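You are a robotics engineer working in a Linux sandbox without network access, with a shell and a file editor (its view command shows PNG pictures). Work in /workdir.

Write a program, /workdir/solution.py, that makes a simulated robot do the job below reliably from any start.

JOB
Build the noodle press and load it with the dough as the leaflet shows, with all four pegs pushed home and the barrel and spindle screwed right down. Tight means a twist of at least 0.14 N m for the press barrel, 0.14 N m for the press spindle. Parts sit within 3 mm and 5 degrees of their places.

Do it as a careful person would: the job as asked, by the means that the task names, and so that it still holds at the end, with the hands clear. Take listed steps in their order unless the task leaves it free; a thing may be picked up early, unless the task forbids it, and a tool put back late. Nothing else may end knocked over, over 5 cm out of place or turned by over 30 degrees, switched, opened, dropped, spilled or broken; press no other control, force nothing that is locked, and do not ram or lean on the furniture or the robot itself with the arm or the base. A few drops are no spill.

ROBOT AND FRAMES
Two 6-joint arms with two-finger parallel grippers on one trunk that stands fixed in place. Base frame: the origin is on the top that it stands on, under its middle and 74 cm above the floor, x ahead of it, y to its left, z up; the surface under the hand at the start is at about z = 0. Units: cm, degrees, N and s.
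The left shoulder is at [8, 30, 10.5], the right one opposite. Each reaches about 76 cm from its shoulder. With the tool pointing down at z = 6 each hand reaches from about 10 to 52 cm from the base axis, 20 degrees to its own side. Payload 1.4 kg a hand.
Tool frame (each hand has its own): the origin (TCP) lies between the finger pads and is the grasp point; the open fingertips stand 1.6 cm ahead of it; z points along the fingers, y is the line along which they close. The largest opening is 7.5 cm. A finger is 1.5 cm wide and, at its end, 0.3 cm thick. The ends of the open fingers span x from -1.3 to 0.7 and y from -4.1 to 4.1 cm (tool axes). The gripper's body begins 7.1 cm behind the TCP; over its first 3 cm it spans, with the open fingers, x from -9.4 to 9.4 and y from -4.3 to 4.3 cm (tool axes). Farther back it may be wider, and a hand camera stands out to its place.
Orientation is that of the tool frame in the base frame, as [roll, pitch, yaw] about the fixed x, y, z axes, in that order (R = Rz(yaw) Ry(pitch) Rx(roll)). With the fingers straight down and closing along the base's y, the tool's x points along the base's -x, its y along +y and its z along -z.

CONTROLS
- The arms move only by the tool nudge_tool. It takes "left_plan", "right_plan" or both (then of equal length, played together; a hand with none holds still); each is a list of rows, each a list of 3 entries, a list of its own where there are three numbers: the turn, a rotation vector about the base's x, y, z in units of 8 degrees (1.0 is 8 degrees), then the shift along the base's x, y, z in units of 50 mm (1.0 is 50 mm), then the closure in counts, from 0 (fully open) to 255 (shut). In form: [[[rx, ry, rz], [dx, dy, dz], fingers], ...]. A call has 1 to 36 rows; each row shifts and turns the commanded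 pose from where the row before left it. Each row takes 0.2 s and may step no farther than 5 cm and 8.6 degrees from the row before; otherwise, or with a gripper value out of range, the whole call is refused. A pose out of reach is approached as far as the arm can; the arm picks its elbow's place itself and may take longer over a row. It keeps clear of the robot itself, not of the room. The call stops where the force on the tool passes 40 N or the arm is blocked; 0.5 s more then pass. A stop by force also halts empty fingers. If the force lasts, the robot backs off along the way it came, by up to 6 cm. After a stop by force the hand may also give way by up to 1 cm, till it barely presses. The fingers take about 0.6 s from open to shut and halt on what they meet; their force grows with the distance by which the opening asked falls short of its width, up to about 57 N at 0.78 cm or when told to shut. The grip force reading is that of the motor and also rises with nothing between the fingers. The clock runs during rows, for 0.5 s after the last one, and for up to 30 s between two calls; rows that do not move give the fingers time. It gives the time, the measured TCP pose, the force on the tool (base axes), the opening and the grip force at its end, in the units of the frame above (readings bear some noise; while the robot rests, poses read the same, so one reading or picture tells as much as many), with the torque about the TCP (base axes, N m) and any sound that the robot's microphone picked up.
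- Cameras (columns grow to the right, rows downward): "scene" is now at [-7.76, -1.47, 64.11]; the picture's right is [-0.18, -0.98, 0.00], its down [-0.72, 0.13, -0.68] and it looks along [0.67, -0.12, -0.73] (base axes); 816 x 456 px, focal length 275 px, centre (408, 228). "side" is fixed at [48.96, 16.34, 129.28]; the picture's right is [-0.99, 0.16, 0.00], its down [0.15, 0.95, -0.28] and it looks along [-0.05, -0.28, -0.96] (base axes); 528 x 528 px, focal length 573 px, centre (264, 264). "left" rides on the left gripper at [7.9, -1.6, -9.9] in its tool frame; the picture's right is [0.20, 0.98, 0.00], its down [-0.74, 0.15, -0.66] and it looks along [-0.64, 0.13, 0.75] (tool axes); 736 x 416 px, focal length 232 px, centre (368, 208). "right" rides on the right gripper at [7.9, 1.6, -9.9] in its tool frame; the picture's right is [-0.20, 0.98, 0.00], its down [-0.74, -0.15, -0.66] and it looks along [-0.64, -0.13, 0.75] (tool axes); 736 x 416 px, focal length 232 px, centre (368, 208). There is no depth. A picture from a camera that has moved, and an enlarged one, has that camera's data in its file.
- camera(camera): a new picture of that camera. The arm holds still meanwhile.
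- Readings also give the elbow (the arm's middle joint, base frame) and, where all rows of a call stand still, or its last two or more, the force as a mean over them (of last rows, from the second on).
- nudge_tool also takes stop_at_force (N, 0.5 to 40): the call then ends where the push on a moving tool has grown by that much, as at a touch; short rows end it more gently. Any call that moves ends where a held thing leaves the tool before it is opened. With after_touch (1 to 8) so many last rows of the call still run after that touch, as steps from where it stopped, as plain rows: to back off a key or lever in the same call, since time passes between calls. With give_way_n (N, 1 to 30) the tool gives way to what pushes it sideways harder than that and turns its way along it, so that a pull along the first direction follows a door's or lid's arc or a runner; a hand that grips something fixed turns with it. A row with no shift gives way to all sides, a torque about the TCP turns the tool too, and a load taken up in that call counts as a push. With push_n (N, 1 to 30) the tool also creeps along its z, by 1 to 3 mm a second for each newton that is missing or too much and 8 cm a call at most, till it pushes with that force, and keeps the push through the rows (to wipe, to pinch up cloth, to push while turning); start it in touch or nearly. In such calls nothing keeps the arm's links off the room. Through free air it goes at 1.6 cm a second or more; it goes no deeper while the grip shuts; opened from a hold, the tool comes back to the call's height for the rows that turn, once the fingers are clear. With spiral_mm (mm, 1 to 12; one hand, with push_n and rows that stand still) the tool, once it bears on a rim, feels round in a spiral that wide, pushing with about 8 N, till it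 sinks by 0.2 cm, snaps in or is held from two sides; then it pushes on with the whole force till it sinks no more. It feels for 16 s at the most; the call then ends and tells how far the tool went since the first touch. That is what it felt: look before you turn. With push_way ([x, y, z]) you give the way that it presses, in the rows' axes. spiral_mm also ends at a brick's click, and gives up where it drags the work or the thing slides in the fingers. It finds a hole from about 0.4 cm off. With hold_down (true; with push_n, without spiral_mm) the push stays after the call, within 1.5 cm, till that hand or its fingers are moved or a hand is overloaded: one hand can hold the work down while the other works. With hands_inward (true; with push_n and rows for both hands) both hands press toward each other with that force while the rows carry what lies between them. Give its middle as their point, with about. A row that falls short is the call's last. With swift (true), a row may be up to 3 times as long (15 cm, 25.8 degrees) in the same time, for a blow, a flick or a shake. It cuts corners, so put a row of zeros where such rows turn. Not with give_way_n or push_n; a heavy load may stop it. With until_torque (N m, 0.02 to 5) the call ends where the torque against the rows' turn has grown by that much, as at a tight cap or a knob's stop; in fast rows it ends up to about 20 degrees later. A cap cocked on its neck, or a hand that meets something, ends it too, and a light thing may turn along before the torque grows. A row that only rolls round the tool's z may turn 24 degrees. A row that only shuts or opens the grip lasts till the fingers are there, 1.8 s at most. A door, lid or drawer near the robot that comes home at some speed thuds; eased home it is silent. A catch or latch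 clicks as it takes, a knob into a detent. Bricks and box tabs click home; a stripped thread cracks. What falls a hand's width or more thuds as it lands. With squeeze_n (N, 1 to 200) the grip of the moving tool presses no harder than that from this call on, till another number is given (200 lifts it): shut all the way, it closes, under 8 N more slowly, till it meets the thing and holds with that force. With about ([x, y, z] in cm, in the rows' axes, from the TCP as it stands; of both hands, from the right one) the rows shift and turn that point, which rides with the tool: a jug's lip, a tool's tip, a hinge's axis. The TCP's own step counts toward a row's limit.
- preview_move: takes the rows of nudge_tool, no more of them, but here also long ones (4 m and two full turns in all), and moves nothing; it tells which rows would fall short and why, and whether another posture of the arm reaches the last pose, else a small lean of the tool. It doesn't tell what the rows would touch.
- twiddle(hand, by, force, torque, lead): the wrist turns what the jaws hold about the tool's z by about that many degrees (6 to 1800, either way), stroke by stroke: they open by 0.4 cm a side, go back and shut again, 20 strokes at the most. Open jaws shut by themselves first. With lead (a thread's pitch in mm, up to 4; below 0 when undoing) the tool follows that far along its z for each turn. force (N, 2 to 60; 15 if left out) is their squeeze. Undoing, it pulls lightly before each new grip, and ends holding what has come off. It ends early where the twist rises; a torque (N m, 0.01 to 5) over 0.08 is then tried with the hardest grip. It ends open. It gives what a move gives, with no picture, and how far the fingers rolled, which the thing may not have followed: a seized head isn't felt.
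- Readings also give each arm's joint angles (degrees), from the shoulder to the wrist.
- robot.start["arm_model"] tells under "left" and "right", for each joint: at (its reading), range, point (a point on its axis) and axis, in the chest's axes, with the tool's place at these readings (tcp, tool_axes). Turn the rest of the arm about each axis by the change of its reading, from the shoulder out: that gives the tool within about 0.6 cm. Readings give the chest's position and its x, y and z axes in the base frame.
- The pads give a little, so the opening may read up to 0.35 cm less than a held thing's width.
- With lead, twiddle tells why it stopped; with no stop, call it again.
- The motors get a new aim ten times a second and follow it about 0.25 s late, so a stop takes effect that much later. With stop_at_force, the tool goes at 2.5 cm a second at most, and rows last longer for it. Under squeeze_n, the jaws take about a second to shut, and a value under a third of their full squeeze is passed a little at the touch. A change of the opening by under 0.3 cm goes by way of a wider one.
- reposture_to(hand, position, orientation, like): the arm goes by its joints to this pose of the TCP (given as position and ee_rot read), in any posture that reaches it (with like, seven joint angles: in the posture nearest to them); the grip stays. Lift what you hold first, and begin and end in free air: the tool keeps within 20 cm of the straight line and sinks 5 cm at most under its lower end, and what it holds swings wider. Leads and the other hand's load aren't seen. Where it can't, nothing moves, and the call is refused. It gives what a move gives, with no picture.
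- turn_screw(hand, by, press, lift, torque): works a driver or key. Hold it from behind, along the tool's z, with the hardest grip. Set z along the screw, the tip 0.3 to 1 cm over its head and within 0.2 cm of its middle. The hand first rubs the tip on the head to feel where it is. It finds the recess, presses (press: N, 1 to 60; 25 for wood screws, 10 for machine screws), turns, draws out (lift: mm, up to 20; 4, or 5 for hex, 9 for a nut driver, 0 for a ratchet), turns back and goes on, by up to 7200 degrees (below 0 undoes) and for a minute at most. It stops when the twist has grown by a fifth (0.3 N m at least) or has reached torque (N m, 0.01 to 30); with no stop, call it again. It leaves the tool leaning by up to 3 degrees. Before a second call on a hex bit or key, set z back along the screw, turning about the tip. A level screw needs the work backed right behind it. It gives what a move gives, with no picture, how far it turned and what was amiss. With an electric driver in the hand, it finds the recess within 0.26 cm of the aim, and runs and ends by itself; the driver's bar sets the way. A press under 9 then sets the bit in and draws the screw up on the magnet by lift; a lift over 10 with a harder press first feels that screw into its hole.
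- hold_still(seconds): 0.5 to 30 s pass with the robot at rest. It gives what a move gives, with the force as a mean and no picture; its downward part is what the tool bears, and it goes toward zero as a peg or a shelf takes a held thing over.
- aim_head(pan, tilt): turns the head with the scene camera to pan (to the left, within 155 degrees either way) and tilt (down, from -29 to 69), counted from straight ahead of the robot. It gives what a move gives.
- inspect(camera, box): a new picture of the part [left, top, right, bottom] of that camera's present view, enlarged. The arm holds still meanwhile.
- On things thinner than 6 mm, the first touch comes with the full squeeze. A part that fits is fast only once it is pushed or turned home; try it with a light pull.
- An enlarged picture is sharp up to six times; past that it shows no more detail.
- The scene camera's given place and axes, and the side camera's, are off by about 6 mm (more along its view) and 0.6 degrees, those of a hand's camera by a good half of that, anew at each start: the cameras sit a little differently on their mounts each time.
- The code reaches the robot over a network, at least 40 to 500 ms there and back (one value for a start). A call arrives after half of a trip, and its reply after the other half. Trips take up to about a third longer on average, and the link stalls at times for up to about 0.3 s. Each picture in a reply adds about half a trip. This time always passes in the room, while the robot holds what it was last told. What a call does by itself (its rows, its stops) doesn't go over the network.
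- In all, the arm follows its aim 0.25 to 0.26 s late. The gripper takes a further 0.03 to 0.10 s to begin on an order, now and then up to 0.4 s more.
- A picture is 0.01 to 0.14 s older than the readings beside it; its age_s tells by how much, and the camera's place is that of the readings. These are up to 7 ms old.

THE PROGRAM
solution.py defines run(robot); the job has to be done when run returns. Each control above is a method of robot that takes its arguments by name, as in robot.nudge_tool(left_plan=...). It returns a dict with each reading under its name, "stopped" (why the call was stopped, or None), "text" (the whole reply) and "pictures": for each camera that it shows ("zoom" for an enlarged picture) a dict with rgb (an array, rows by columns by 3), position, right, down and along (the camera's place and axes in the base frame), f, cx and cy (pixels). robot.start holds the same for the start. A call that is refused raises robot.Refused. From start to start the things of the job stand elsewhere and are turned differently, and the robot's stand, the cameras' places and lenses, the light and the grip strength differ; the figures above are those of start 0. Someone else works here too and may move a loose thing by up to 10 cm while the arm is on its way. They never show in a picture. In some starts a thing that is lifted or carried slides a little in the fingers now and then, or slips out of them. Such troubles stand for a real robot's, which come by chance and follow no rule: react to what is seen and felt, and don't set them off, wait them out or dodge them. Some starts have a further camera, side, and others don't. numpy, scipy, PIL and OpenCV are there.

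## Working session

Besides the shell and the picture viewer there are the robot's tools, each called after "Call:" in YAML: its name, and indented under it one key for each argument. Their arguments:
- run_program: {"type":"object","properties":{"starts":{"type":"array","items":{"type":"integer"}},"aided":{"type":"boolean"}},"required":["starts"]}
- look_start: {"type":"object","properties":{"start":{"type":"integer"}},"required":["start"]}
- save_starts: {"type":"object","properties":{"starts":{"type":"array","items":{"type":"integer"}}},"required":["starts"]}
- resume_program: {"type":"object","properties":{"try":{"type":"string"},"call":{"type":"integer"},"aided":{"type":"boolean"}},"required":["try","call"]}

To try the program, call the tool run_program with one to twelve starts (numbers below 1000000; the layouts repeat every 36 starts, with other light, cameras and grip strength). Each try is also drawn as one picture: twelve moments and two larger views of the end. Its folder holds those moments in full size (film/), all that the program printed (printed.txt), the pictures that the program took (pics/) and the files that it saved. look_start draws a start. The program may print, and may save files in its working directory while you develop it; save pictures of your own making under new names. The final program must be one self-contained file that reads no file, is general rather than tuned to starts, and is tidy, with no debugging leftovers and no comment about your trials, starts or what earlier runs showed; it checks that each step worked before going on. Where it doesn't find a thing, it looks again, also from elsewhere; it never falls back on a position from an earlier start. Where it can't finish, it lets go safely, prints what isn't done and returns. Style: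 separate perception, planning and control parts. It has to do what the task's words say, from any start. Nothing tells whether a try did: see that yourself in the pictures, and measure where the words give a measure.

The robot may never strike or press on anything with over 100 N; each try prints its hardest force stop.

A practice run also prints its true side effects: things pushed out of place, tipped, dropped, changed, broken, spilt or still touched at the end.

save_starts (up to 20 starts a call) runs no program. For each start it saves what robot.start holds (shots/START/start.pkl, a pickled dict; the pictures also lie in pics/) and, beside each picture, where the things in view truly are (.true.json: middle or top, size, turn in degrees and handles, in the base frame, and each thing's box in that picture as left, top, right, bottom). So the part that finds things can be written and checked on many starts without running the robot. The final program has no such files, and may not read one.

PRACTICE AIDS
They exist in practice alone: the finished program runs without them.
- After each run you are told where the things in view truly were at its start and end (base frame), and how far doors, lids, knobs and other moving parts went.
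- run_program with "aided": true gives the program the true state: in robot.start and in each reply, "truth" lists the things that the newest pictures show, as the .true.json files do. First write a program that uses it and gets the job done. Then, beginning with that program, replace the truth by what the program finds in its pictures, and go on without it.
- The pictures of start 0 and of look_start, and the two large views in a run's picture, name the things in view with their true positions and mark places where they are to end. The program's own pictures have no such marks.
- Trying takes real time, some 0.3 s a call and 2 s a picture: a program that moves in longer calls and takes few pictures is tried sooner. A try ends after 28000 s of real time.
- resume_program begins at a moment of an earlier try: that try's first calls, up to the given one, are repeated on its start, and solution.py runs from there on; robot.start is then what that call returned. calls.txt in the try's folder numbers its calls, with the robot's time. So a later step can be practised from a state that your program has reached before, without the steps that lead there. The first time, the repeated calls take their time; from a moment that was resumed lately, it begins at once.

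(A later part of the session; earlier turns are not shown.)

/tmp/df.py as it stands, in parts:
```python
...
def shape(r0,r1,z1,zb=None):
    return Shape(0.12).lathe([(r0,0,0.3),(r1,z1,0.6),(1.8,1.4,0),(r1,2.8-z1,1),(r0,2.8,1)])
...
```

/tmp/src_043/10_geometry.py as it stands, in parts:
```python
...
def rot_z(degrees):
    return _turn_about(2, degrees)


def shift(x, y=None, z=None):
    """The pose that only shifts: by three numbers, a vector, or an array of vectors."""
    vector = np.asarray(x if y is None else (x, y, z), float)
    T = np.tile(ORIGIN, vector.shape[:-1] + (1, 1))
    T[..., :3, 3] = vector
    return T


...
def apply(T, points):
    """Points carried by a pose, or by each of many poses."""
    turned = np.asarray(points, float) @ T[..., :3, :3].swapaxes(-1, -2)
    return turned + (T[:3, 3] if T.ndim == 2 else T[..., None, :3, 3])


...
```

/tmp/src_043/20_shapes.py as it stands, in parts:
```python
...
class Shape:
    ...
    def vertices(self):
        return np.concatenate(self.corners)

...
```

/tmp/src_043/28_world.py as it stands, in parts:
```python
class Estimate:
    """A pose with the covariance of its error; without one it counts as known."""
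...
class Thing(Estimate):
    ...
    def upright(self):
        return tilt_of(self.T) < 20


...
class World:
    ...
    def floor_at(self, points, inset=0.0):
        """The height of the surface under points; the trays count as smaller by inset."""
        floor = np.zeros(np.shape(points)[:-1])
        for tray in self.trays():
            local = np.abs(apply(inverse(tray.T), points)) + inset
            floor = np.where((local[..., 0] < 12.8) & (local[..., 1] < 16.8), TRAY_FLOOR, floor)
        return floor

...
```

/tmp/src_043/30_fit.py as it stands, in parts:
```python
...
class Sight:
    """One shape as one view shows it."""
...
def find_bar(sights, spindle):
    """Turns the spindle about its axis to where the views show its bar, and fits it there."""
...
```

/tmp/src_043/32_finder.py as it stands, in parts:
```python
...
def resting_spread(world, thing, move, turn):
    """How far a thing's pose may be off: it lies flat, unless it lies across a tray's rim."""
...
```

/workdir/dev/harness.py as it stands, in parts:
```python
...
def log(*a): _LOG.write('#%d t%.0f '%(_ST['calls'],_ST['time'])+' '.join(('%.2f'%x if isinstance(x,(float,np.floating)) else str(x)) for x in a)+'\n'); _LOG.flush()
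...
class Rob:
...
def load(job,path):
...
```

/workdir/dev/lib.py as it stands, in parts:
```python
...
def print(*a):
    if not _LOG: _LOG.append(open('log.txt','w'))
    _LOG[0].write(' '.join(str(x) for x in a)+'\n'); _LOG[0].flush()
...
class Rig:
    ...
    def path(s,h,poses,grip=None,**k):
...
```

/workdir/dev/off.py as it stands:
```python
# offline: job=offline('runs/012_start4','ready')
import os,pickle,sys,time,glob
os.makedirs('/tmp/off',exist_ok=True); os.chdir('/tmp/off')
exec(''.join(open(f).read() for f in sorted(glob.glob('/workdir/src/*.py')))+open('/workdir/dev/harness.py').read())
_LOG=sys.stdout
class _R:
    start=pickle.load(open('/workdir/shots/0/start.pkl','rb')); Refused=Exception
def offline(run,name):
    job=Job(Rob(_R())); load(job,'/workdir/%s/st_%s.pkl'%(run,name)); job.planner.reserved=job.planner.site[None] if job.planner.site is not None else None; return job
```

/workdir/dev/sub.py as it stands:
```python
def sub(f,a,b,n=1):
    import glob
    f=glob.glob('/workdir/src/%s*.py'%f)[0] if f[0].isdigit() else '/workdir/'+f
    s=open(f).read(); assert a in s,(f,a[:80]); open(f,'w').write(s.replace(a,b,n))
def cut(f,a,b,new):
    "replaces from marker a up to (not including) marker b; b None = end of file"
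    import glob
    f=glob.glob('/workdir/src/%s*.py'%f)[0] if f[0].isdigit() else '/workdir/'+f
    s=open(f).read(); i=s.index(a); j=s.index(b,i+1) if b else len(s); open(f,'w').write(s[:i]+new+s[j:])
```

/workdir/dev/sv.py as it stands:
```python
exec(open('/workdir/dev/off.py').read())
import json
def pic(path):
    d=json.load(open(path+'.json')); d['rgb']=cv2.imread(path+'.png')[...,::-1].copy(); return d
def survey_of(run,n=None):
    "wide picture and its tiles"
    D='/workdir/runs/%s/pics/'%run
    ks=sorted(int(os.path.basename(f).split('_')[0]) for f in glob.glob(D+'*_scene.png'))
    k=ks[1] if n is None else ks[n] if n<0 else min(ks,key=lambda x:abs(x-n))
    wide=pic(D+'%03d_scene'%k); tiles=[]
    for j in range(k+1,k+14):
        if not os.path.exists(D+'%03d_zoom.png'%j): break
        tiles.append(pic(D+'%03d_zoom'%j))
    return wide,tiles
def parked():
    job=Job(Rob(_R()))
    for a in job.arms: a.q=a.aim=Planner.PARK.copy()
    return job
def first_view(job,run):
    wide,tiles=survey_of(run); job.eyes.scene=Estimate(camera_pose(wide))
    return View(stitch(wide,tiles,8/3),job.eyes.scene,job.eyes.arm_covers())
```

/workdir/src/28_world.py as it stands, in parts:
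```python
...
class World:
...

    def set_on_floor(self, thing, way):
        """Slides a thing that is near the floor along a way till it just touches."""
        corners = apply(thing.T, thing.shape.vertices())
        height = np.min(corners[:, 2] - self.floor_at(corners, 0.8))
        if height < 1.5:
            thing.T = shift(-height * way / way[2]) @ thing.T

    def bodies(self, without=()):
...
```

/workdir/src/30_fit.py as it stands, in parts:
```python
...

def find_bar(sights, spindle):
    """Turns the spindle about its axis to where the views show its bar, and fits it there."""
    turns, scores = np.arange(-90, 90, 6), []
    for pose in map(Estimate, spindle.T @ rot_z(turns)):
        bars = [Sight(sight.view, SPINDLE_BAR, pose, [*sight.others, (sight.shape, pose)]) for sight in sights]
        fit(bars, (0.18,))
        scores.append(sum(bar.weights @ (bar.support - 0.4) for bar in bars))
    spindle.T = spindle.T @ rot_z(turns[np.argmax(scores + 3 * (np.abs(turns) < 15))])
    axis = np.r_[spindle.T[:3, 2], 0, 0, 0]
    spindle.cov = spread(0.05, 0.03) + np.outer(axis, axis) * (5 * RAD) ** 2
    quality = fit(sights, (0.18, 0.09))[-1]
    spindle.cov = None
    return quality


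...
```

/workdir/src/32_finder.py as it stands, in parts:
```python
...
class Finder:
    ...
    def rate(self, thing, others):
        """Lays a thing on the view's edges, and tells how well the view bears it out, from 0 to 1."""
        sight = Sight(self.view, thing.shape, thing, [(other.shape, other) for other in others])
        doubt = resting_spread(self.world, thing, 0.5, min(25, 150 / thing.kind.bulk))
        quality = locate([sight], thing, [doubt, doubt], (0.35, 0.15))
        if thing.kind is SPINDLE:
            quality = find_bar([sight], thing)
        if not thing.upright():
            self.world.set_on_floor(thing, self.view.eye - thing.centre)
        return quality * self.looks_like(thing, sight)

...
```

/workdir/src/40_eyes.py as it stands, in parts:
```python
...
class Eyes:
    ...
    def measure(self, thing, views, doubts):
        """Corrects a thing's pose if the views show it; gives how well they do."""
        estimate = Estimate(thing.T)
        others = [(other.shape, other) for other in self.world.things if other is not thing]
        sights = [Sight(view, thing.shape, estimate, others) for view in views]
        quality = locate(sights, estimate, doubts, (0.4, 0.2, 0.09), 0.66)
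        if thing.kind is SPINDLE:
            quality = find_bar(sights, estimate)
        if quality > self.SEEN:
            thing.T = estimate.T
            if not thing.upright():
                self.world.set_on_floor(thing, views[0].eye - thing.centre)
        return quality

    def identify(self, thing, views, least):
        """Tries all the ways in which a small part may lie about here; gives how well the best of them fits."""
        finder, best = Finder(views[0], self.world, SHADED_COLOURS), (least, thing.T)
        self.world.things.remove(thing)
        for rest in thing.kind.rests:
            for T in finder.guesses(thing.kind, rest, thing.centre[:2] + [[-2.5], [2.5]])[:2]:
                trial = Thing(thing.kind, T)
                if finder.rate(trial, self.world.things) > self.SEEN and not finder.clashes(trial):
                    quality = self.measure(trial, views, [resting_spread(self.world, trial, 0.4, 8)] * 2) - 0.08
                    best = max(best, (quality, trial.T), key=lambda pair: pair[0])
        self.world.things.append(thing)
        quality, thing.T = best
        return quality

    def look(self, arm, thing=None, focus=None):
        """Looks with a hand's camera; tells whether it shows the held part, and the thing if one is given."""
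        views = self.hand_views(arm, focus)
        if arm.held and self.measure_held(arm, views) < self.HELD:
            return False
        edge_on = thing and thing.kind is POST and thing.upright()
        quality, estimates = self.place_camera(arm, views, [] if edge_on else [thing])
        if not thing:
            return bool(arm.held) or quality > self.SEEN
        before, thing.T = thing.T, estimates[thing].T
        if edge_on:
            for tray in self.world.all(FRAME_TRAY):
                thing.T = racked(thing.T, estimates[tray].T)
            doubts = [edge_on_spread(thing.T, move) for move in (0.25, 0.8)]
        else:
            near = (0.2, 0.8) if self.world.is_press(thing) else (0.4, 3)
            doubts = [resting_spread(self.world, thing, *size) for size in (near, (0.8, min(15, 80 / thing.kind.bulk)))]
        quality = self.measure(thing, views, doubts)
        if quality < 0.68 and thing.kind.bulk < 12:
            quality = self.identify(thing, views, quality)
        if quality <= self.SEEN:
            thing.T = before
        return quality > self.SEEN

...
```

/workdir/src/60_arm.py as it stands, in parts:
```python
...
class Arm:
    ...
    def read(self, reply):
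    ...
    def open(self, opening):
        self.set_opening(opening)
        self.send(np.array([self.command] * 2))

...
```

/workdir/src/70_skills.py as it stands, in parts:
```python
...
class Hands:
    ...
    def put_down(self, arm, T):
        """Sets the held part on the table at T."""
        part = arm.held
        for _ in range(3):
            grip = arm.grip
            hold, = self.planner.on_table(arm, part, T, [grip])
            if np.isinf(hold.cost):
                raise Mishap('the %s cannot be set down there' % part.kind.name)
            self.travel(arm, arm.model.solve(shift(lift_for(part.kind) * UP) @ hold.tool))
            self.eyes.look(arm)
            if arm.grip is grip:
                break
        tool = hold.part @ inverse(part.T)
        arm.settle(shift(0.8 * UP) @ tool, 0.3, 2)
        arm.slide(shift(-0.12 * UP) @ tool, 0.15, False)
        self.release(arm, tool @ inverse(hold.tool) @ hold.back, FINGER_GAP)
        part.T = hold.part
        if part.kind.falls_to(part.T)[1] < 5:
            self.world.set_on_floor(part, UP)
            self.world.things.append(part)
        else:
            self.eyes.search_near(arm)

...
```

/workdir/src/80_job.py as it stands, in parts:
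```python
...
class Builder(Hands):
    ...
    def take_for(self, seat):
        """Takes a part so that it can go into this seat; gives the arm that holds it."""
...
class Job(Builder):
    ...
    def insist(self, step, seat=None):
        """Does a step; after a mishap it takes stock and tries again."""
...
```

View /workdir/pics/a.jpg

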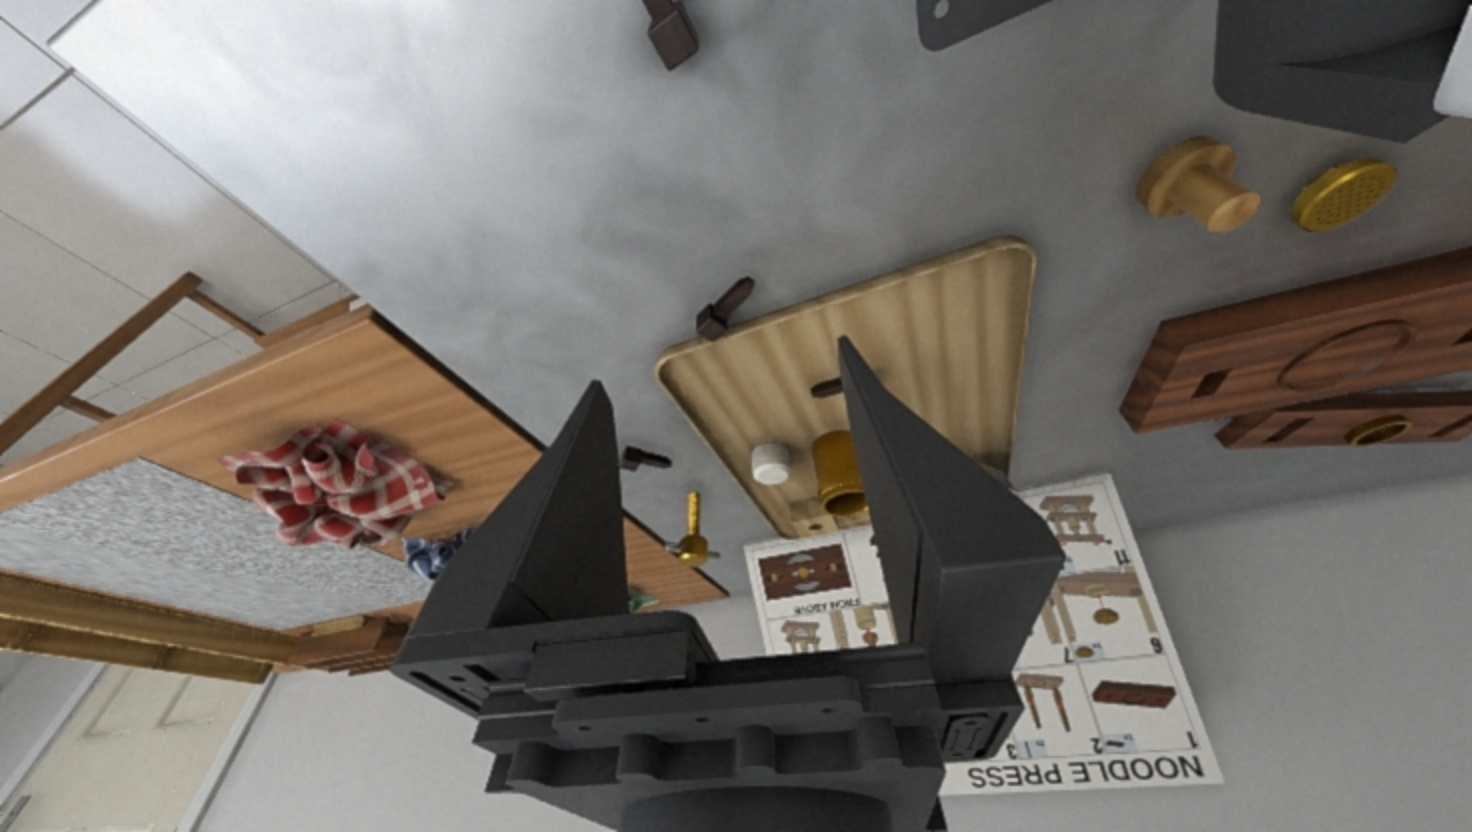

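```bash
cd /workdir; cat > /tmp/e3.py <<'EOF'
exec(open('/workdir/dev/sub.py').read())
sub('40',"""        for rest in thing.kind.rests:
            for T in""","""        for rest in thing.kind.rests:
            odds = 0.03 if rest is ORIGIN and not thing.upright() else -0.08
            for T in""")
sub('40',"[resting_spread(self.world, trial, 0.4, 8)] * 2) - 0.08","[resting_spread(self.world, trial, 0.4, 8)] * 2) + odds")
sub('40',"if quality < 0.68 and thing.kind.bulk < 12:","if thing.kind.bulk < 12 and (quality < 0.68 or not thing.upright()):")
EOF
python /tmp/e3.py; cat > /tmp/d1.py <<'EOF'
def run(robot):
    job=Job(Rob(robot)); load(job,'/workdir/runs/043_start2/st_ready.pkl'); job.planner.reserved=job.planner.site[None]
    W=job.world
    W.things[:]=[t for t in W.things if not (t.kind is PEG and t.T[0,3]>10)]
    try:
        job.insist(lambda: job.take_for(LEAFLET_ORDER[4]))
    except Exception: log(_tb.format_exc())
EOF
dev/b.sh /tmp/d1.py; sed -n 1,353p src/54_planner.py | head -200
```

```text
# A move: an arm takes a part by a hold; put is where it sets it down for a new grip, if it has to.
Move = namedtuple('Move', 'cost arm part take put')
# A turning: each stroke begins with the grip at this heading on the press and turns clockwise by span.
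Turning = namedtuple('Turning', 'cost arm grip heading span')


def total(hold):
    return hold.cost + hold.grip.cost


def gap_to_base(poses, points):
    """About the least level gap between points and a base, for many poses or many sets of points."""
    local = np.abs(apply(inverse(poses), points))
    return np.maximum(local[..., 0] - 11.5, local[..., 1] - 5.5).min(-1)


def feasible(holds, count):
    return sorted((hold for hold in holds if np.isfinite(hold.cost)), key=total)[:count]


def least_cost(holds_by_arm):
    return min((total(hold) for holds in holds_by_arm.values() for hold in holds), default=np.inf)


class Planner:
    """Chooses the press's site, and the arm and the grip for each part."""
    PARK = np.r_[-30, FOLDED]
    REGRIP = 3.5      # what it costs to put a part down and take it anew

    def __init__(self, world, arms):
        self.world, self.arms = world, arms
        self.site = None
        self.reserved = None      # poses of the base that no part may be set down near
        self.shunned = []         # poses of a tool at which something has gone wrong in this step

    def bodies(self, arm, without=()):
        """What is in an arm's way while the other one is parked."""
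        other, = (one for one in self.arms if one is not arm)
        return self.world.bodies(without) + [(arm_shape(other.model, self.PARK), ORIGIN)]

    def on_table(self, arm, part, T, grips, askew=False):
        floor = min(apply(T, part.kind.shape.vertices())[:, 2].min(), self.world.floor_at(T[:3, 3]) + 0.15)
        return holds_on_table(arm.model, self.bodies(arm, [part]), floor, part.kind, T, grips, self.shunned, askew)

    def all_takes(self, arm, part):
        """The holds on a part that is to be set down elsewhere, the handiest first."""
        kind = part.kind
        grips = kind.grips + kind.spare + ([] if part.upright() else kind.rescue_grips(part.T))
        return feasible(self.on_table(arm, part, part.T, grips, kind is PEG and part.upright()), 30)

    def takes(self, part):
        """For each arm the handiest holds in which a part can be set down upright."""
        return {arm: [take for take in self.all_takes(arm, part) if spare_height(take.grip.pose, 0) > -0.1][:6]
                for arm in self.arms}

    def at_seat(self, arm, seat, grips, without=()):
        return holds_at_seat(arm.model, self.bodies(arm, without), self.world.one(BASE).T, seat, grips, self.shunned)

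    def choose_site(self):
        """A place for the base between the trays, at which the arms can do every step."""
        base, trays = self.world.one(BASE), self.world.trays()
        sites = np.array([shift(x, y, 0) @ rot_z(90 + 0.7 * azimuth((x - 6, y)) + turn)
                          for x in np.arange(29, 42, 1.5) for y in np.arange(-16, 24, 1.0)
                          for turn in (-30, -20, -10, 0, 10, 20, 30)])
        skins = apply(sites, BASE.skin)
        x, y = sites[:, 0, 3], sites[:, 1, 3]
        turn = np.arctan2(sites[:, 1, 0], sites[:, 0, 0]) / RAD - 90 - 0.7 * np.arctan2(y, x - 6) / RAD
        gap = Obstacles([(tray.shape, tray.T) for tray in trays]).gap(skins)
        cost = ((x - 34) / 3.5) ** 2 + (y / 9) ** 2 + (turn / 12) ** 2 + 0.5 * (3 - gap) ** 2
        cost[(gap < 0.8) | (self.world.floor_at(skins).max(1) > 0)] = np.inf
        for part in self.world.things:
            if part.kind in KIT and part is not base:
                cost += 1.5 * self.crowds_site(sites, part)
        best = np.inf, None
        for _ in range(14):
            k = cost.argmin()
            if np.isinf(cost[k]) or cost[k] > best[0] - 6:
                break
            work = self.work_at(sites[k])
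            best = min(best, (0.5 * cost[k] + work, sites[k]), key=lambda pair: pair[0])
            cost[(np.hypot(x - x[k], y - y[k]) < 2.5) & (abs(turn - turn[k]) < 5)] = np.inf
        if best[1] is None:
            raise Stuck('there is no place on the table at which the arms can build the press')
        self.site = best[1]

    @staticmethod
    def crowds_site(sites, part):
        """Whether a part is in the way of a press at each of these sites."""
        return gap_to_base(sites, apply(part.T, part.kind.skin)) < (1.5 if part.kind is POST else 3.0)

    def in_the_way(self, way):
        """The parts that the base would come too near on a way, or at its end."""
        found = []
        for part in self.world.things:
            if part.kind in KIT and part.kind is not BASE:
                gaps = gap_to_base(way, apply(part.T, part.kind.skin))
                if gaps.min() < min(1.5, gaps[0] - 0.2) or self.crowds_site(way[-1], part):
                    found.append(part)
        return found

    def way_for_base(self):
        """Level poses that lead the base to the site, past as few parts as may be."""
        base = self.world.one(BASE)
        start = shift(*base.T[:2, 3], 0) @ rot_z(yaw_of(base.T))
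        fixed = Obstacles(self.world.bodies([thing for thing in self.world.things if thing.kind in KIT]))
        turn = wrap(yaw_of(self.site) - yaw_of(start), 180)
        middle = (start[:3, 3] + self.site[:3, 3]) / 2
        best = np.inf, None
        for turn, aside, share in itertools.product((turn, turn - np.copysign(180, turn)), grid((-8, -8), (8, 8), 4),
                                                    (0.5, 0, 1)):
            via = shift(middle + aside) @ rot_z(yaw_of(start) + share * turn)
            goal = shift(self.site[:3, 3]) @ rot_z(yaw_of(start) + turn)
            way = np.r_[start[None], straight(start, via, 2), straight(via, goal, 2)]
            cost = 0.1 * length(aside) + 0.02 * abs(turn) + 0.3 * abs(share - 0.5)
            if abs(turn) < 115 and cost < best[0]:
                gaps = fixed.gap(apply(shift(HOVER * UP) @ way, BASE.skin))
                cost += 30 * (gaps.min() < min(0.7, gaps[0] - 0.2))
                cost += sum(30 if part.kind is POST else 2 for part in self.in_the_way(way))
                best = min(best, (cost, way), key=lambda pair: pair[0])
        self.reserved = best[1]
        return best[1]

    def move_along(self, way):
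        """The move that brings the base farthest along a way; it is put down on the last of the poses given."""
        base = self.world.one(BASE)
        flat = self.world.floor_at(apply(way, BASE.skin)).max(1) == 0
        best = Move(np.inf, None, base, None, None)
        for arm in self.arms:
            room = Room(arm.model, self.bodies(arm, [base]))
            for take in feasible(self.on_table(arm, base, base.T, BASE.grips), 120):
                tools = way @ inverse(base.T) @ take.tool
                costs = np.maximum(room.reach_cost(tools)[1], room.reach_cost(shift(HOVER * UP) @ tools)[1])
                ends = np.flatnonzero(np.isfinite(np.cumsum(costs)) & flat)
                if len(ends) and ends[-1] > 0:
                    end = ends[-1] + 1
                    cost = total(take) + costs[:end].max() + (end < len(way)) * (4 + 6 * (1 - end / len(way)))
                    if cost < best.cost:
                        cost += room.cost(shift(0.5 * HOVER * UP) @ tools[:end], OPEN).max()
                        best = min(best, Move(cost, arm, base, take, way[:end]), key=lambda move: move.cost)
        if np.isinf(best.cost):
            raise Stuck('no arm can bring the base between the arms')
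        return best

    def work_at(self, site):
        """How awkward all steps together are with the base at a site, even if it turns a little there."""
        world = World()
        world.things = self.world.trays() + [Thing(BASE, site)]
        trial, work = Planner(world, self.arms), 0.0
        for seat in LEAFLET_ORDER:
            for turn in (-5, 2, 0) if seat.kind is BEAM else (0,):
                world.one(BASE).T = site @ rot_z(turn)
                work += min(total(hold) for arm in self.arms for hold in trial.at_seat(arm, seat, seat.kind.grips))
            world.set_seat(seat, seat.pose)
            try:
                work += total(trial.pinch_for(seat)[1]) if seat.kind is PEG else 0
                work += trial.turning_for(seat).cost - 2 if seat.kind in TURNING_GRIPS else 0
            except Stuck:
                return np.inf
            if np.isinf(work):
                break
        return work

    def spots(self, part, rest, away_from_site=1.5):
        """Poses at which a part could rest so with room round it, and how tight it is there."""
        kind = part.kind
        yaws = np.arange(0, (kind.period or 1) if rest is ORIGIN else 360, 20)
        poses = (shift(grid((6, -56), (62, 56), 3.5))[:, None] @ rot_z(yaws) @ rest).reshape(-1, 4, 4)
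        floors = self.world.floor_at(apply(poses, kind.skin))
        poses[:, 2, 3] += floors.max(1)
        skins = apply(poses, kind.skin)
        gap = Obstacles(self.world.bodies([part])).gap(skins)
        from_site = gap_to_base(self.site, skins)
        from_way = np.min([gap_to_base(T, skins) for T in self.reserved], 0)
        free = ((np.ptp(floors, axis=1) == 0) & self.world.over_table(skins, 5).all(1) & (gap > 1.0)
                & (from_site > away_from_site) & (from_way > 2.2))
        return poses[free], (0.4 * (3 - gap) + 2 * np.exp(-from_site / 6))[free]

    def reach_costs(self, arm, kind, poses, holds):
        """For each hold's grip and each pose, a first guess at the cost from the arm's reach alone."""
        turns = kind.turns[::2] if len(kind.turns) > 2 else kind.turns
        room = Room(arm.model, [])
        return np.array([total(hold) + room.reach_cost(poses[:, None] @ turns @ hold.grip.pose)[1].min(1)
                         for hold in holds]).reshape(len(holds), len(poses))

    def regrip(self, part, takes, gives, away_from_site=1.5):
        """The best move that takes a part by one of takes, and sets it down for one of gives."""
        poses, cost = self.spots(part, ORIGIN, away_from_site)
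        cost = cost + 0.01 * np.linalg.norm(poses[:, :3, 3] - part.T[:3, 3], axis=1)
        guess = cost.copy()
        for holds in (takes, gives):
            guess += np.concatenate([self.reach_costs(arm, part.kind, poses, holds[arm]) for arm in holds]
                                    + [np.full((1, len(poses)), np.inf)]).min(0)
        best = Move(np.inf, None, part, None, None)
        for tried in range(70):
            k = guess.argmin()
            if np.isinf(guess[k]) or (tried > 12 and guess[k] > best.cost - 1.0):
                break
            guess += 0.25 * (np.linalg.norm(poses[:, :3, 3] - poses[k, :3, 3], axis=1) < 6)
```

Call:
resume_program:
  try: "043_start2"
  call: 35

```text
start 2: the program ran to its end; ended at 103 s after 22 calls; force stops 0; side effects: np peg0 is still touched; picture: runs/046_start2/film.png
truly, at the start (base frame, cm): press base middle [38.5, -13.6, 1.6], turned -93.0 degrees; press post middle [48.6, 24.2, 13.3], turned -91.0 degrees; press post middle [48.5, 15.2, 13.3], turned -91.0 degrees; steel bowl middle [47.7, -39.9, 2.7], turned 93.0 degrees; press bed middle [53.5, -3.7, 1.3], turned -111.0 degrees; noodle die middle [24.7, -18.6, 0.8], turned 81.0 degrees; rice dough middle [35.7, -56.0, 1.9], turned -90.0 degrees; press plunger middle [20.1, -27.3, 2.4], turned -151.0 degrees; press beam middle [33.6, 19.1, 1.5], turned -46.0 degrees; press peg middle [28.7, -47.8, 1.4], turned -90.0 degrees; press peg middle [32.0, -67.1, 0.9], turned 41.0 degrees; press peg middle [18.3, -53.2, 0.9], turned 116.0 degrees; press peg middle [2.8, -50.1, 0.9], turned -172.0 degrees; press barrel middle [37.4, -49.9, 3.6], turned 71.0 degrees; press spindle middle [40.6, -66.2, 3.9], turned 36.0 degrees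; frame tray middle [37.5, 19.8, 1.4], turned -91.0 degrees
truly, at the end (base frame, cm): press base middle [38.5, -13.6, 1.6], turned -93.0 degrees; press post middle [48.6, 24.2, 13.3], turned -91.0 degrees; press post middle [48.5, 15.2, 13.3], turned -91.0 degrees; steel bowl middle [47.7, -39.9, 2.7], turned 93.0 degrees; press bed middle [53.5, -3.7, 1.3], turned -111.0 degrees; noodle die middle [24.7, -18.6, 0.8], turned 81.0 degrees; rice dough middle [35.7, -56.0, 1.9], turned -90.0 degrees; press plunger middle [20.1, -27.3, 2.4], turned -151.0 degrees; press beam middle [33.6, 19.1, 1.5], turned -46.0 degrees; press peg middle [28.7, -47.7, 3.9], turned -90.0 degrees; press peg middle [32.0, -67.1, 0.9], turned 41.0 degrees; press peg middle [18.3, -53.2, 0.9], turned 116.0 degrees; press peg middle [2.8, -50.1, 0.9], turned -172.0 degrees; press barrel middle [37.4, -49.9, 3.6], turned 71.0 degrees; press spindle middle [40.6, -66.2, 3.9], turned 36.0 degrees; fittings tray middle [37.2, -47.5, 1.6], turned -90.0 degrees
```

```bash
cd /workdir; grep -v "   mv" runs/046_start2/log.txt | cut -c1-230; sed -n 200,353p src/54_planner.py
```

```text
#35 t66  PLAN right peg (3.98 -48.98 2.40 y130.0 t83.8) cost 2.1 grip 36 w1.6 tool tilt 28 head -84 put (30.38 -27.95 0.39 y164.3 t9.8) cpu 0.5
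#35 t66    route 3 cpu 0.1
#38 t70   IDENTIFY peg 0.79 -> 0.80 (2.37 -50.04 0.02 y-172.2 t0.1) cpu 0.9
#38 t70   LOOK k0038 right True q mera=0.73 sure=0.79 sure=0.77 sure=0.50 sure=0.54 sure=0.57 sure=0.61 sure=0.61 sure=0.68 sure=0.52 sure=0.68 sure=0.54 sure=0.64 sure=0.48 tool [0.01 0.00 0.22 | -0.1 -0.0 -0.0] peg[-1.60 -1.06 -
#38 t70 MISHAP Mishap the peg is not as it was approach < pick < make < take_for < <lambda> < insist
#47 t78   REVIEW missing ['peg'] cpu 0.4
#47 t78   FOUND [('peg', '(28.59 -47.78 0.49 y-89.6 t0.0)'), ('peg', '(31.98 -67.12 -0.00 y41.5 t0.0)')] cpu 4.0
#49 t89   FOUND [('peg', '(17.96 -53.19 -0.00 y116.8 t0.0)')] cpu 0.4
#49 t89  PLAN right peg (28.59 -47.78 0.49 y-89.6 t0.0) cost 0.6 grip 2 w1.6 tool tilt 20 head -90 put None cpu 0.1
#49 t89    route 3 cpu 0.1
#52 t93   LOOK k0052 right True q mera=0.79 sure=0.77 tool [0.15 -0.05 -0.23 | -0.2 0.2 -0.3] peg[-0.01 0.06 -0.01 | -0.0 -0.0 -0.3]  cpu 0.2
#56 t101    shut right (200.0, 0.0) 1.50 56.00
            guess += 0.25 * (np.linalg.norm(poses[:, :3, 3] - poses[k, :3, 3], axis=1) < 6)
            guess[k] = np.inf
            put, again = (min(((total(a) + b.cost, arm, a, b) for arm in holds if holds[arm] for a, b in
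                               zip(holds[arm], self.on_table(arm, part, poses[k], [h.grip for h in holds[arm]]))),
                              key=lambda option: option[0]) for holds in (takes, gives))
            if put[0] + again[0] + cost[k] < best.cost:
                best = Move(put[0] + again[0] + cost[k], put[1], part, put[2], poses[k])
        return best

    def spot_near(self, point, arm, part, grip, rest, then=()):
        """A pose near a point at which an arm can set a part down so, and take it again by one of the grips of then."""
        poses, cost = self.spots(part, rest, -20 if part.kind is BASE else 1.5)
        cost = cost + 0.08 * np.linalg.norm(poses[:, :3, 3] - point, axis=1)
        near = np.argsort(cost)[:2000]
        poses, cost, needs = poses[near], cost[near], [grips for grips in ([grip], then) if grips]
        for grips in needs:
            cost += self.reach_costs(arm, part.kind, poses, [Hold(0, one, None, None, None) for one in grips]).min(0)
        return next((poses[k] for k in np.argsort(cost)[:40] if np.isfinite(cost[k])
                     and all(feasible(self.on_table(arm, part, poses[k], grips), 1) for grips in needs)), None)

    def spot_for(self, arm):
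        """A pose near by at which an arm can set down the part that it holds, upright if it can."""
        part = arm.held
        for _, rest in part.kind.hanging(arm.grip)[:8]:
            spot = self.spot_near(arm.tool[:3, 3], arm, part, arm.grip, rest)
            if spot is not None:
                return spot
        raise Stuck('there is no place to set the %s down' % part.kind.name)

    def rescue(self, part):
        """A move that brings a part before an arm, as nearly upright as may be; let go, it tips the rest of the way."""
        options = [Move(total(take) + cost, arm, part, take, rest) for arm in self.arms
                   for take in self.all_takes(arm, part) for cost, rest in part.kind.hanging(take.grip)[:4]]
        for move in sorted(options, key=lambda move: move.cost)[:24]:
            arm, lies = move.arm, part.kind.falls_to(move.put)[0] > max(tilt_of(part.T) - 30, 0)
            then = part.kind.righting_grips(move.put) if lies else []
            if then or not lies:
                spot = self.spot_near(arm.linkage.foot * [1, 0.9, 0] + 28 * X, arm, part, move.take.grip, move.put, then)
                if spot is not None:
                    return move._replace(put=spot)
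        return Move(np.inf, None, part, None, None)

    def next_move(self, parts, gives):
        """The first move toward having one of parts in a hand by one of the grips of gives."""
        best = min((Move(total(take) + give.cost, arm, part, take, None) for part in parts for arm in gives
                    for take, give in zip(self.on_table(arm, part, part.T, part.kind.grips), gives[arm])),
                   key=lambda move: move.cost)
        ends = {arm: feasible(gives[arm], 4) for arm in gives}
        if best.cost > least_cost(ends) + self.REGRIP:
            takes = {part: self.takes(part) for part in parts}
            for part in sorted(parts, key=lambda part: least_cost(takes[part]))[:2]:
                move = self.regrip(part, takes[part], ends)
                best = min(best, move._replace(cost=move.cost + self.REGRIP - 1.5), key=lambda move: move.cost)
        for part in parts:
            if np.isinf(best.cost) and any(ends.values()):
                best = self.rescue(part)
        return best

    def move_to_seat(self, seat):
        """The next move for a seat. A part that lies on the press is in the way and goes first, a doubtful one last."""
        parts = self.world.all(seat.kind)
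        if not parts:
            raise Stuck('the %s is not found' % seat.name)
        press = Obstacles([(self.world.press_shape(), self.world.one(BASE).T)])
        gives = {arm: self.at_seat(arm, seat, seat.kind.grips, parts) for arm in self.arms}

        def rank(part):
            on_press = part.bottom() > 1.5 and press.gap(apply(part.T, part.kind.skin)[None])[0] < 0.5
            return self.world.doubts_about(part), not on_press

        for _, group in itertools.groupby(sorted(parts, key=rank), rank):
            move = self.next_move(list(group), gives)
            if np.isfinite(move.cost):
                return move
        raise Stuck('no arm can take the %s and bring it to its place' % seat.kind.name)

    def view_of(self, seat):
        """The arm and the hold from before which a hand's camera shows a seat."""
        options = [(arm, hold) for arm in self.arms
                   for hold in holds_at_seat(arm.model, self.bodies(arm, [seat]), self.world.one(BASE).T, seat,
                                             seat.kind.grips, self.shunned)]
        arm, hold = min(options, key=lambda option: total(option[1]))
        if np.isinf(hold.cost):
            raise Stuck('no arm gets to the place of the %s' % seat.name)
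        return arm, hold

    def pinch_for(self, seat):
        """The arm and the hold for pushing a peg home."""
        T = self.world.one(BASE).T @ seat.pose
        options = [(arm, hold) for arm in self.arms
                   for hold in best_holds(Room(arm.model, self.bodies(arm)), PINCHES, T[None], [], self.shunned)]
        arm, hold = min(options, key=lambda option: total(option[1]))
        if np.isinf(hold.cost):
            raise Stuck('no arm can push the %s home' % seat.name)
        return arm, hold

    def turning_for(self, seat):
        """The best way to screw a part down, stroke by stroke."""
        kind, step = seat.kind, 5.0
        places = self.world.one(BASE).T @ shift(np.outer((0, seat.drop), UP)) @ seat.pose
        headings = np.arange(0, 360, step)
        options = []
        for arm in self.arms:
            room = Room(arm.model, self.bodies(arm, [seat]), [(kind.shape, places[1])])
            for grip in TURNING_GRIPS[kind]:
                tools = places[:, None] @ rot_z(headings) @ grip.pose
                costs = room.cost(tools.reshape(-1, 4, 4), opening_for(grip.width, 0.6)).reshape(2, -1).max(0)
                for span in (105, 95, 90) if kind is SPINDLE else (70, 60, 45):
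                    worst = np.max([np.roll(costs, k) for k in range(int(span / step) + 1)], 0)
                    k = worst.argmin()
                    options.append(Turning(worst[k] + grip.cost + 120 / span, arm, grip, headings[k], span))
        best = min(options, key=lambda option: option.cost)
        if np.isinf(best.cost):
            raise Stuck('no arm can screw the %s down' % seat.name)
        return best

    def move_off_site(self, part):
        """A move that sets a part down away from the site, handy for its own step."""
        seat = next(seat for seat in LEAFLET_ORDER if seat.kind is part.kind)
        gives = {arm: feasible(holds_at_seat(arm.model, [], self.site, seat, part.kind.grips), 6) for arm in self.arms}
        move = self.regrip(part, self.takes(part), gives, 4.5)
        if np.isinf(move.cost):
            move = self.rescue(part)
        if np.isinf(move.cost):
            raise Stuck('the %s cannot be moved out of the way' % part.kind.name)
        return move

    def lookouts(self, arm):
        """Postures all round the arm's foot, high over the table, from which to search it."""
        places = [(arm.linkage.foot * [1, 1, 0] + radius * rot_z(bearing)[:3, 0] + 16 * UP, bearing)
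                  for radius in (21, 30, 40) for bearing in np.arange(-100, 101, 20)]
        tools = [hand_at(place, bearing + turn, 10) for place, bearing in places for turn in (0, -70, 70)]
        return self.roomy(arm, np.array(tools))

    def roomy(self, arm, tools):
        """The postures for those poses of the tool that are far from all things, the easiest first."""
        room = Room(arm.model, self.bodies(arm))
        q, cost = room.reach_cost(tools)
        q, cost = q[np.isfinite(cost)], (cost + 0.03 * np.arange(len(cost)))[np.isfinite(cost)]
        if not len(q):
            return q
        roomy = np.all(room.leeway(q, OPEN, None) > [2.9, 8], 1)
        return q[roomy][np.argsort(cost[roomy])]

    def viewpoints(self, arm, target, variant):
        """Postures high over the table from which the hand camera sees a point, the roomiest first."""
        foot = arm.linkage.foot
        tilt, swing, roll, aside = ((8, 0, 0, 0), (22, 14, 30, 25), (15, -14, -30, -25), (30, 0, 0, 40))[variant]
        tools = []
        for radius, extra in itertools.product((22, 27, 33), (0, -12, 12, -30, 30)):
            place = foot + radius * rot_z(azimuth(target - foot) + aside + extra)[:3, 0]
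            place[2] = 14 + tilt / 5
            tools.append(hand_at(place, azimuth(target - place), tilt) @ rot_x(swing) @ rot_z(roll))
        return self.roomy(arm, np.array(tools))
```

```bash
cd /workdir; for s in 13 24; do grep "MISHAP\|CHECK.*spindle\|STROKE spindle" runs/043_start$s/log.txt | grep -A12 -B3 "MISHAP" | tail -22 | cut -c1-200; echo; done
```

```text
#569 t1055 MISHAP Mishap the spindle is not as it was approach < pick < make < take_for < fit_part < do_step < insist
#581 t1067 MISHAP Mishap the spindle is not as it was approach < pick < make < take_for < fit_part < do_step < insist
#620 t1118   CHECK k0620 spindle q mera=0.71 sure=0.66 sure=0.76 [0.09 -0.34 -0.12 | -0.3 -0.1 0.2] (0.09 -0.34 21.11 y-49.8 t0.3) True
#623 t1120   CHECK k0623 spindle q mera=0.71 sure=0.69 sure=0.77 [0.21 -0.24 -0.02 | -0.2 -0.1 0.6] (0.21 -0.24 21.09 y-49.2 t0.2) True
#627 t1124   CHECK k0627 spindle q mera=0.70 sure=0.71 sure=0.78 [-0.01 0.00 0.03 | -0.2 -0.1 0.4] (0.20 -0.24 21.12 y-48.9 t0.3) True
#630 t1134 STROKE spindle sq 26.67 h 0.75 head -0.27 twist 0.07 (36.42 -5.99 0.00 y81.5 t0.1)
#633 t1138   CHECK k0633 spindle q mera=0.66 sure=0.65 sure=0.82 [-0.03 0.13 -0.00 | 0.5 -0.1 -0.2] (0.17 -0.11 21.08 y-102.0 t0.5) True
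#637 t1147 STROKE spindle sq 13.33 h 0.70 head -0.31 twist 0.05 (36.50 -6.07 -0.01 y81.4 t0.1)
#640 t1151   CHECK k0640 spindle q mera=0.70 sure=0.68 sure=0.73 [0.08 0.13 0.00 | 0.9 -0.1 -0.5] (0.25 0.02 21.03 y179.9 t0.9) True
#643 t1161 STROKE spindle sq 26.67 h 0.63 head -0.12 twist 0.03 (36.63 -6.16 -0.01 y82.0 t0.3)
#646 t1166   CHECK k0646 spindle q mera=0.74 sure=0.76 sure=0.82 [-0.10 -0.00 -0.00 | -0.1 -0.2 1.1] (0.16 0.02 20.96 y85.8 t0.2) True
#649 t1174 STROKE spindle sq 13.33 h 0.57 head -0.44 twist 0.01 (36.55 -6.09 -0.00 y81.8 t0.1)
#652 t1179   CHECK k0652 spindle q mera=0.75 sure=0.76 sure=0.76 [0.09 0.01 0.00 | 0.2 -0.3 -0.8] (0.24 0.03 20.90 y0.4 t0.3) True
#655 t1189 STROKE spindle sq 26.67 h 0.51 head -0.10 twist -0.02 (36.53 -6.12 -0.00 y81.9 t0.1)

#403 t781 MISHAP Mishap the dough is not as it was approach < pick < make < take_for < fit_part < do_step < insist
#585 t1112 MISHAP Mishap the spindle is not as it was approach < pick < make < take_for < fit_part < do_step < insist
#600 t1124 MISHAP Mishap the spindle is not as it was approach < pick < make < take_for < fit_part < do_step < insist
#635 t1163   CHECK k0635 spindle q mera=0.80 sure=0.81 sure=0.83 [-0.02 -0.17 -0.01 | -0.6 0.0 -0.7] (-0.02 -0.17 21.22 y174.3 t0.6) True
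#638 t1167   CHECK k0638 spindle q mera=0.74 sure=0.71 sure=0.78 [0.23 -0.24 -0.09 | 0.2 -0.3 -0.7] (0.23 -0.24 21.13 y173.6 t0.4) True
#642 t1173   CHECK k0642 spindle q mera=0.58 sure=0.60 sure=0.79 [0.05 0.21 0.01 | 1.7 -0.2 0.6] (0.28 -0.03 21.14 y174.2 t1.7) True
#646 t1184 STROKE spindle sq 26.67 h 0.75 head 0.09 twist 0.03 (33.67 -0.01 -0.01 y97.6 t0.0)
#649 t1188   CHECK k0649 spindle q mera=0.78 sure=0.78 sure=0.84 [-0.08 0.05 0.00 | 0.2 -0.0 0.8] (0.20 0.01 21.08 y84.9 t0.2) True
#652 t1198 STROKE spindle sq 13.33 h 0.69 head 0.04 twist 0.04 (33.69 -0.01 -0.00 y98.8 t0.0)
#655 t1202   CHECK k0655 spindle q mera=0.73 sure=0.74 sure=0.79 [0.04 0.00 0.01 | 0.2 -0.3 -1.6] (0.24 0.02 21.03 y-4.1 t0.3) True
#658 t1212 STROKE spindle sq 26.67 h 0.63 head -0.31 twist -0.03 (33.72 0.03 -0.00 y99.0 t0.1)
#661 t1217   CHECK k0661 spindle q mera=0.78 sure=0.78 sure=0.83 [-0.06 0.01 -0.00 | 0.0 -0.1 0.9] (0.18 0.03 20.96 y-93.3 t0.1) True
#664 t1226 STROKE spindle sq 13.33 h 0.57 head 0.09 twist 0.06 (33.74 0.05 -0.01 y98.9 t0.0)
#667 t1231   CHECK k0667 spindle q mera=0.72 sure=0.73 sure=0.79 [0.11 -0.02 0.01 | -0.0 -0.8 -1.3] (0.29 0.01 20.92 y175.8 t0.8) True
#670 t1241 STROKE spindle sq 26.67 h 0.52 head -0.11 twist 0.03 (33.74 0.04 -0.01 y99.0 t0.0)
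```

```bash
cd /workdir; cat > /tmp/e4.py <<'EOF'
exec(open('/workdir/dev/sub.py').read())
sub('40',"odds = 0.03 if","odds = 0.05 if")
sub('28','''    def set_on_floor(self, thing, way):
        """Slides a thing that is near the floor along a way till it just touches."""
        corners = apply(thing.T, thing.shape.vertices())
        height = np.min(corners[:, 2] - self.floor_at(corners, 0.8))
        if height < 1.5:
            thing.T = shift(-height * way / way[2]) @ thing.T
''','''    def set_on_floor(self, thing, way):
        """Slides a part along a way till it just touches the floor, if it has toppled there or seems sunk in it."""
        corners = apply(thing.T, thing.shape.vertices())
        height = np.min(corners[:, 2] - self.floor_at(corners, 0.8))
        if thing.kind in KIT and height < (-0.3 if thing.upright() else 1.5):
            thing.T = shift(-height * way / way[2]) @ thing.T
''')
sub('32','''        if not thing.upright():
            self.world.set_on_floor(thing, self.view.eye - thing.centre)
''','''        self.world.set_on_floor(thing, self.view.eye - thing.centre)
''')
sub('40','''            if not thing.upright():
                self.world.set_on_floor(thing, views[0].eye - thing.centre)
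''','''            self.world.set_on_floor(thing, views[0].eye - thing.centre)
''')
sub('70','''            self.world.set_on_floor(part, UP)
''','''            part.T = shift(-self.world.height_of(part) * UP) @ part.T
''')
sub('28','''    def set_on_floor(self, thing, way):
        """Slides a part along a way till it just touches the floor, if it has toppled there or seems sunk in it."""
        corners = apply(thing.T, thing.shape.vertices())
        height = np.min(corners[:, 2] - self.floor_at(corners, 0.8))
''','''    def height_of(self, thing):
        corners = apply(thing.T, thing.shape.vertices())
        return np.min(corners[:, 2] - self.floor_at(corners, 0.8))

    def set_on_floor(self, thing, way):
        """Slides a part along a way till it just touches the floor, if it has toppled there or seems sunk in it."""
        height = self.height_of(thing)
''')
sub('30','''def find_bar(sights, spindle):
    """Turns the spindle about its axis to where the views show its bar, and fits it there."""
    turns, scores = np.arange(-90, 90, 6), []
    for pose in map(Estimate, spindle.T @ rot_z(turns)):
        bars = [Sight(sight.view, SPINDLE_BAR, pose, [*sight.others, (sight.shape, pose)]) for sight in sights]
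        fit(bars, (0.18,))
        scores.append(sum(bar.weights @ (bar.support - 0.4) for bar in bars))
    spindle.T = spindle.T @ rot_z(turns[np.argmax(scores + 3 * (np.abs(turns) < 15))])
''','''def find_bar(sights, spindle, proof):
    """Turns the spindle about its axis to where the views show its bar, and fits it there.

    A turn far from the expected one needs the share proof of the bar's edges borne out."""
    turns, scores = np.arange(-90, 90, 6), []
    for turn in turns:
        pose, expected = Estimate(spindle.T @ rot_z(turn)), abs(turn) < 15
        bars = [Sight(sight.view, SPINDLE_BAR, pose, [*sight.others, (sight.shape, pose)]) for sight in sights]
        fit(bars, (0.18,))
        scores.append(sum(bar.weights @ (bar.support - (0.4 if expected else proof)) for bar in bars) + 3 * expected)
    spindle.T = spindle.T @ rot_z(turns[np.argmax(scores)])
''')
sub('32',"find_bar([sight], thing)","find_bar([sight], thing, 0.4)")
sub('40',"find_bar(sights, estimate)","find_bar(sights, estimate, 0.55)")
EOF
python /tmp/e4.py; grep -n "set_on_floor" src/*.py; python - <<'EOF'
import json
d=json.load(open('/workdir/shots/0/pics/000_scene.true.json')) if __import__('os').path.exists('/workdir/shots/0/pics/000_scene.true.json') else None
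print(str(d)[:900])
EOF
cat /tmp/reg.py; cat dev/inject.py | head -40
```

```text
src/28_world.py:138:    def set_on_floor(self, thing, way):
src/32_finder.py:129:        self.world.set_on_floor(thing, self.view.eye - thing.centre)
src/40_eyes.py:208:            self.world.set_on_floor(thing, views[0].eye - thing.centre)
{'time_s': 0.0, 'things': [{'name': 'press base', 'centre': [55.2, -8.8, 1.6], 'size': [23.0, 11.0, 3.2], 'yaw': 91.0, 'tilt': 0, 'foot_top_z': [0.0, 3.2], 'box': [359, 202, 435, 240]}, {'name': 'press post', 'centre': [48.8, 22.8, 13.3], 'size': [1.6, 5.6, 25.3], 'yaw': -94.0, 'tilt': 0, 'foot_top_z': [0.6, 25.9], 'box': [257, 178, 296, 252]}, {'name': 'press post', 'centre': [48.2, 13.8, 13.3], 'size': [1.6, 5.6, 25.3], 'yaw': -94.0, 'tilt': 0, 'foot_top_z': [0.6, 25.9], 'box': [297, 176, 326, 250]}, {'name': 'steel bowl', 'centre': [46.7, -42.0, 2.7], 'size': [10.0, 9.8, 4.4], 'yaw': -90.0, 'tilt': 0, 'foot_top_z': [0.5, 4.9], 'box': [489, 207, 522, 234]}, {'name': 'press bed', 'centre': [39.0, 19.0, 1.8], 'size': [23.0, 5.6, 2.6], 'yaw': -94.0, 'tilt': 0, 'foot_top_z': [0.5, 3.1], 'box': [257, 260, 347, 288]}, {'name': 'noodle die', 'centre': [47.9, -24.3, 0.8], 'size': [3.9, 3.9, 1.
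import sys
src=open('/workdir/dev/off.py').read()
if sys.argv[1]=='old': src=src.replace('/workdir/src/','/tmp/src_041/')
exec(src)
s=open('/workdir/dev/sv.py').read(); exec(s[s.index('import json'):])
for run in sys.argv[2:]:
    job=parked(); v=first_view(job,run); t=time.time()
    F=Finder(v,job.world); F.find_trays(); F.find(KIT)
    print(sys.argv[1],run,'%.0fs'%(time.time()-t),len(job.world.things),{k.name:n for k,n in job.world.missing().items()}, ' '.join('%s:%.0f,%.0f'%(t.kind.name[:3],*t.centre[:2]) for t in sorted(job.world.things,key=lambda t:(t.kind.name,t.centre[0])) if t.kind.bulk<12),flush=True)
DROPS={17:['peg','peg'],18:['plunger','dough'],13:['post','barrel'],0:['spindle','peg','die'],1:['beam','bed','bowl'],2:['post','plunger','spindle'],4:['peg','peg','peg'],7:['barrel','dough','spindle'],8:['beam','die','post']}
_START=int(_os.getcwd().split('_start')[-1].split('_')[0]); _DROP=list(DROPS.get(_START,[])); _RND=np.random.default_rng(_START+1); _LASTD=[None]
_go0=Hands.go
def _go(self,arm,goal,opening=None):
    if arm.held and arm.held.kind.name in _DROP and _LASTD[0]!=len(self.steps_left):
        _DROP.remove(arm.held.kind.name); _LASTD[0]=len(self.steps_left)
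        way=self.room(arm).route(arm.aim,goal,arm.opening,arm.load_points())
        fine=np.concatenate([joint_line(a,b) for a,b in zip(way,way[1:])]); k=int(_RND.uniform(.1,.85)*len(fine))+1
        arm.follow(fine[1:k+1],.7); log('INJECT drop',arm.held.kind.name,ps(arm.tool@arm.held.T))
        f=int(255*(1-min(arm.opening+1.2,7.5)/7.5)); z=[[0,0,0],[0,0,0]]
        self.robot.nudge_tool(**{arm.side+'_plan':[z+[f]]*4})
        arm.follow(fine[k:k+4] if k+1<len(fine) else fine[-1:],.7); arm.send(np.array([arm.command]*4))
    _go0(self,arm,goal,opening)
Hands.go=_go
```

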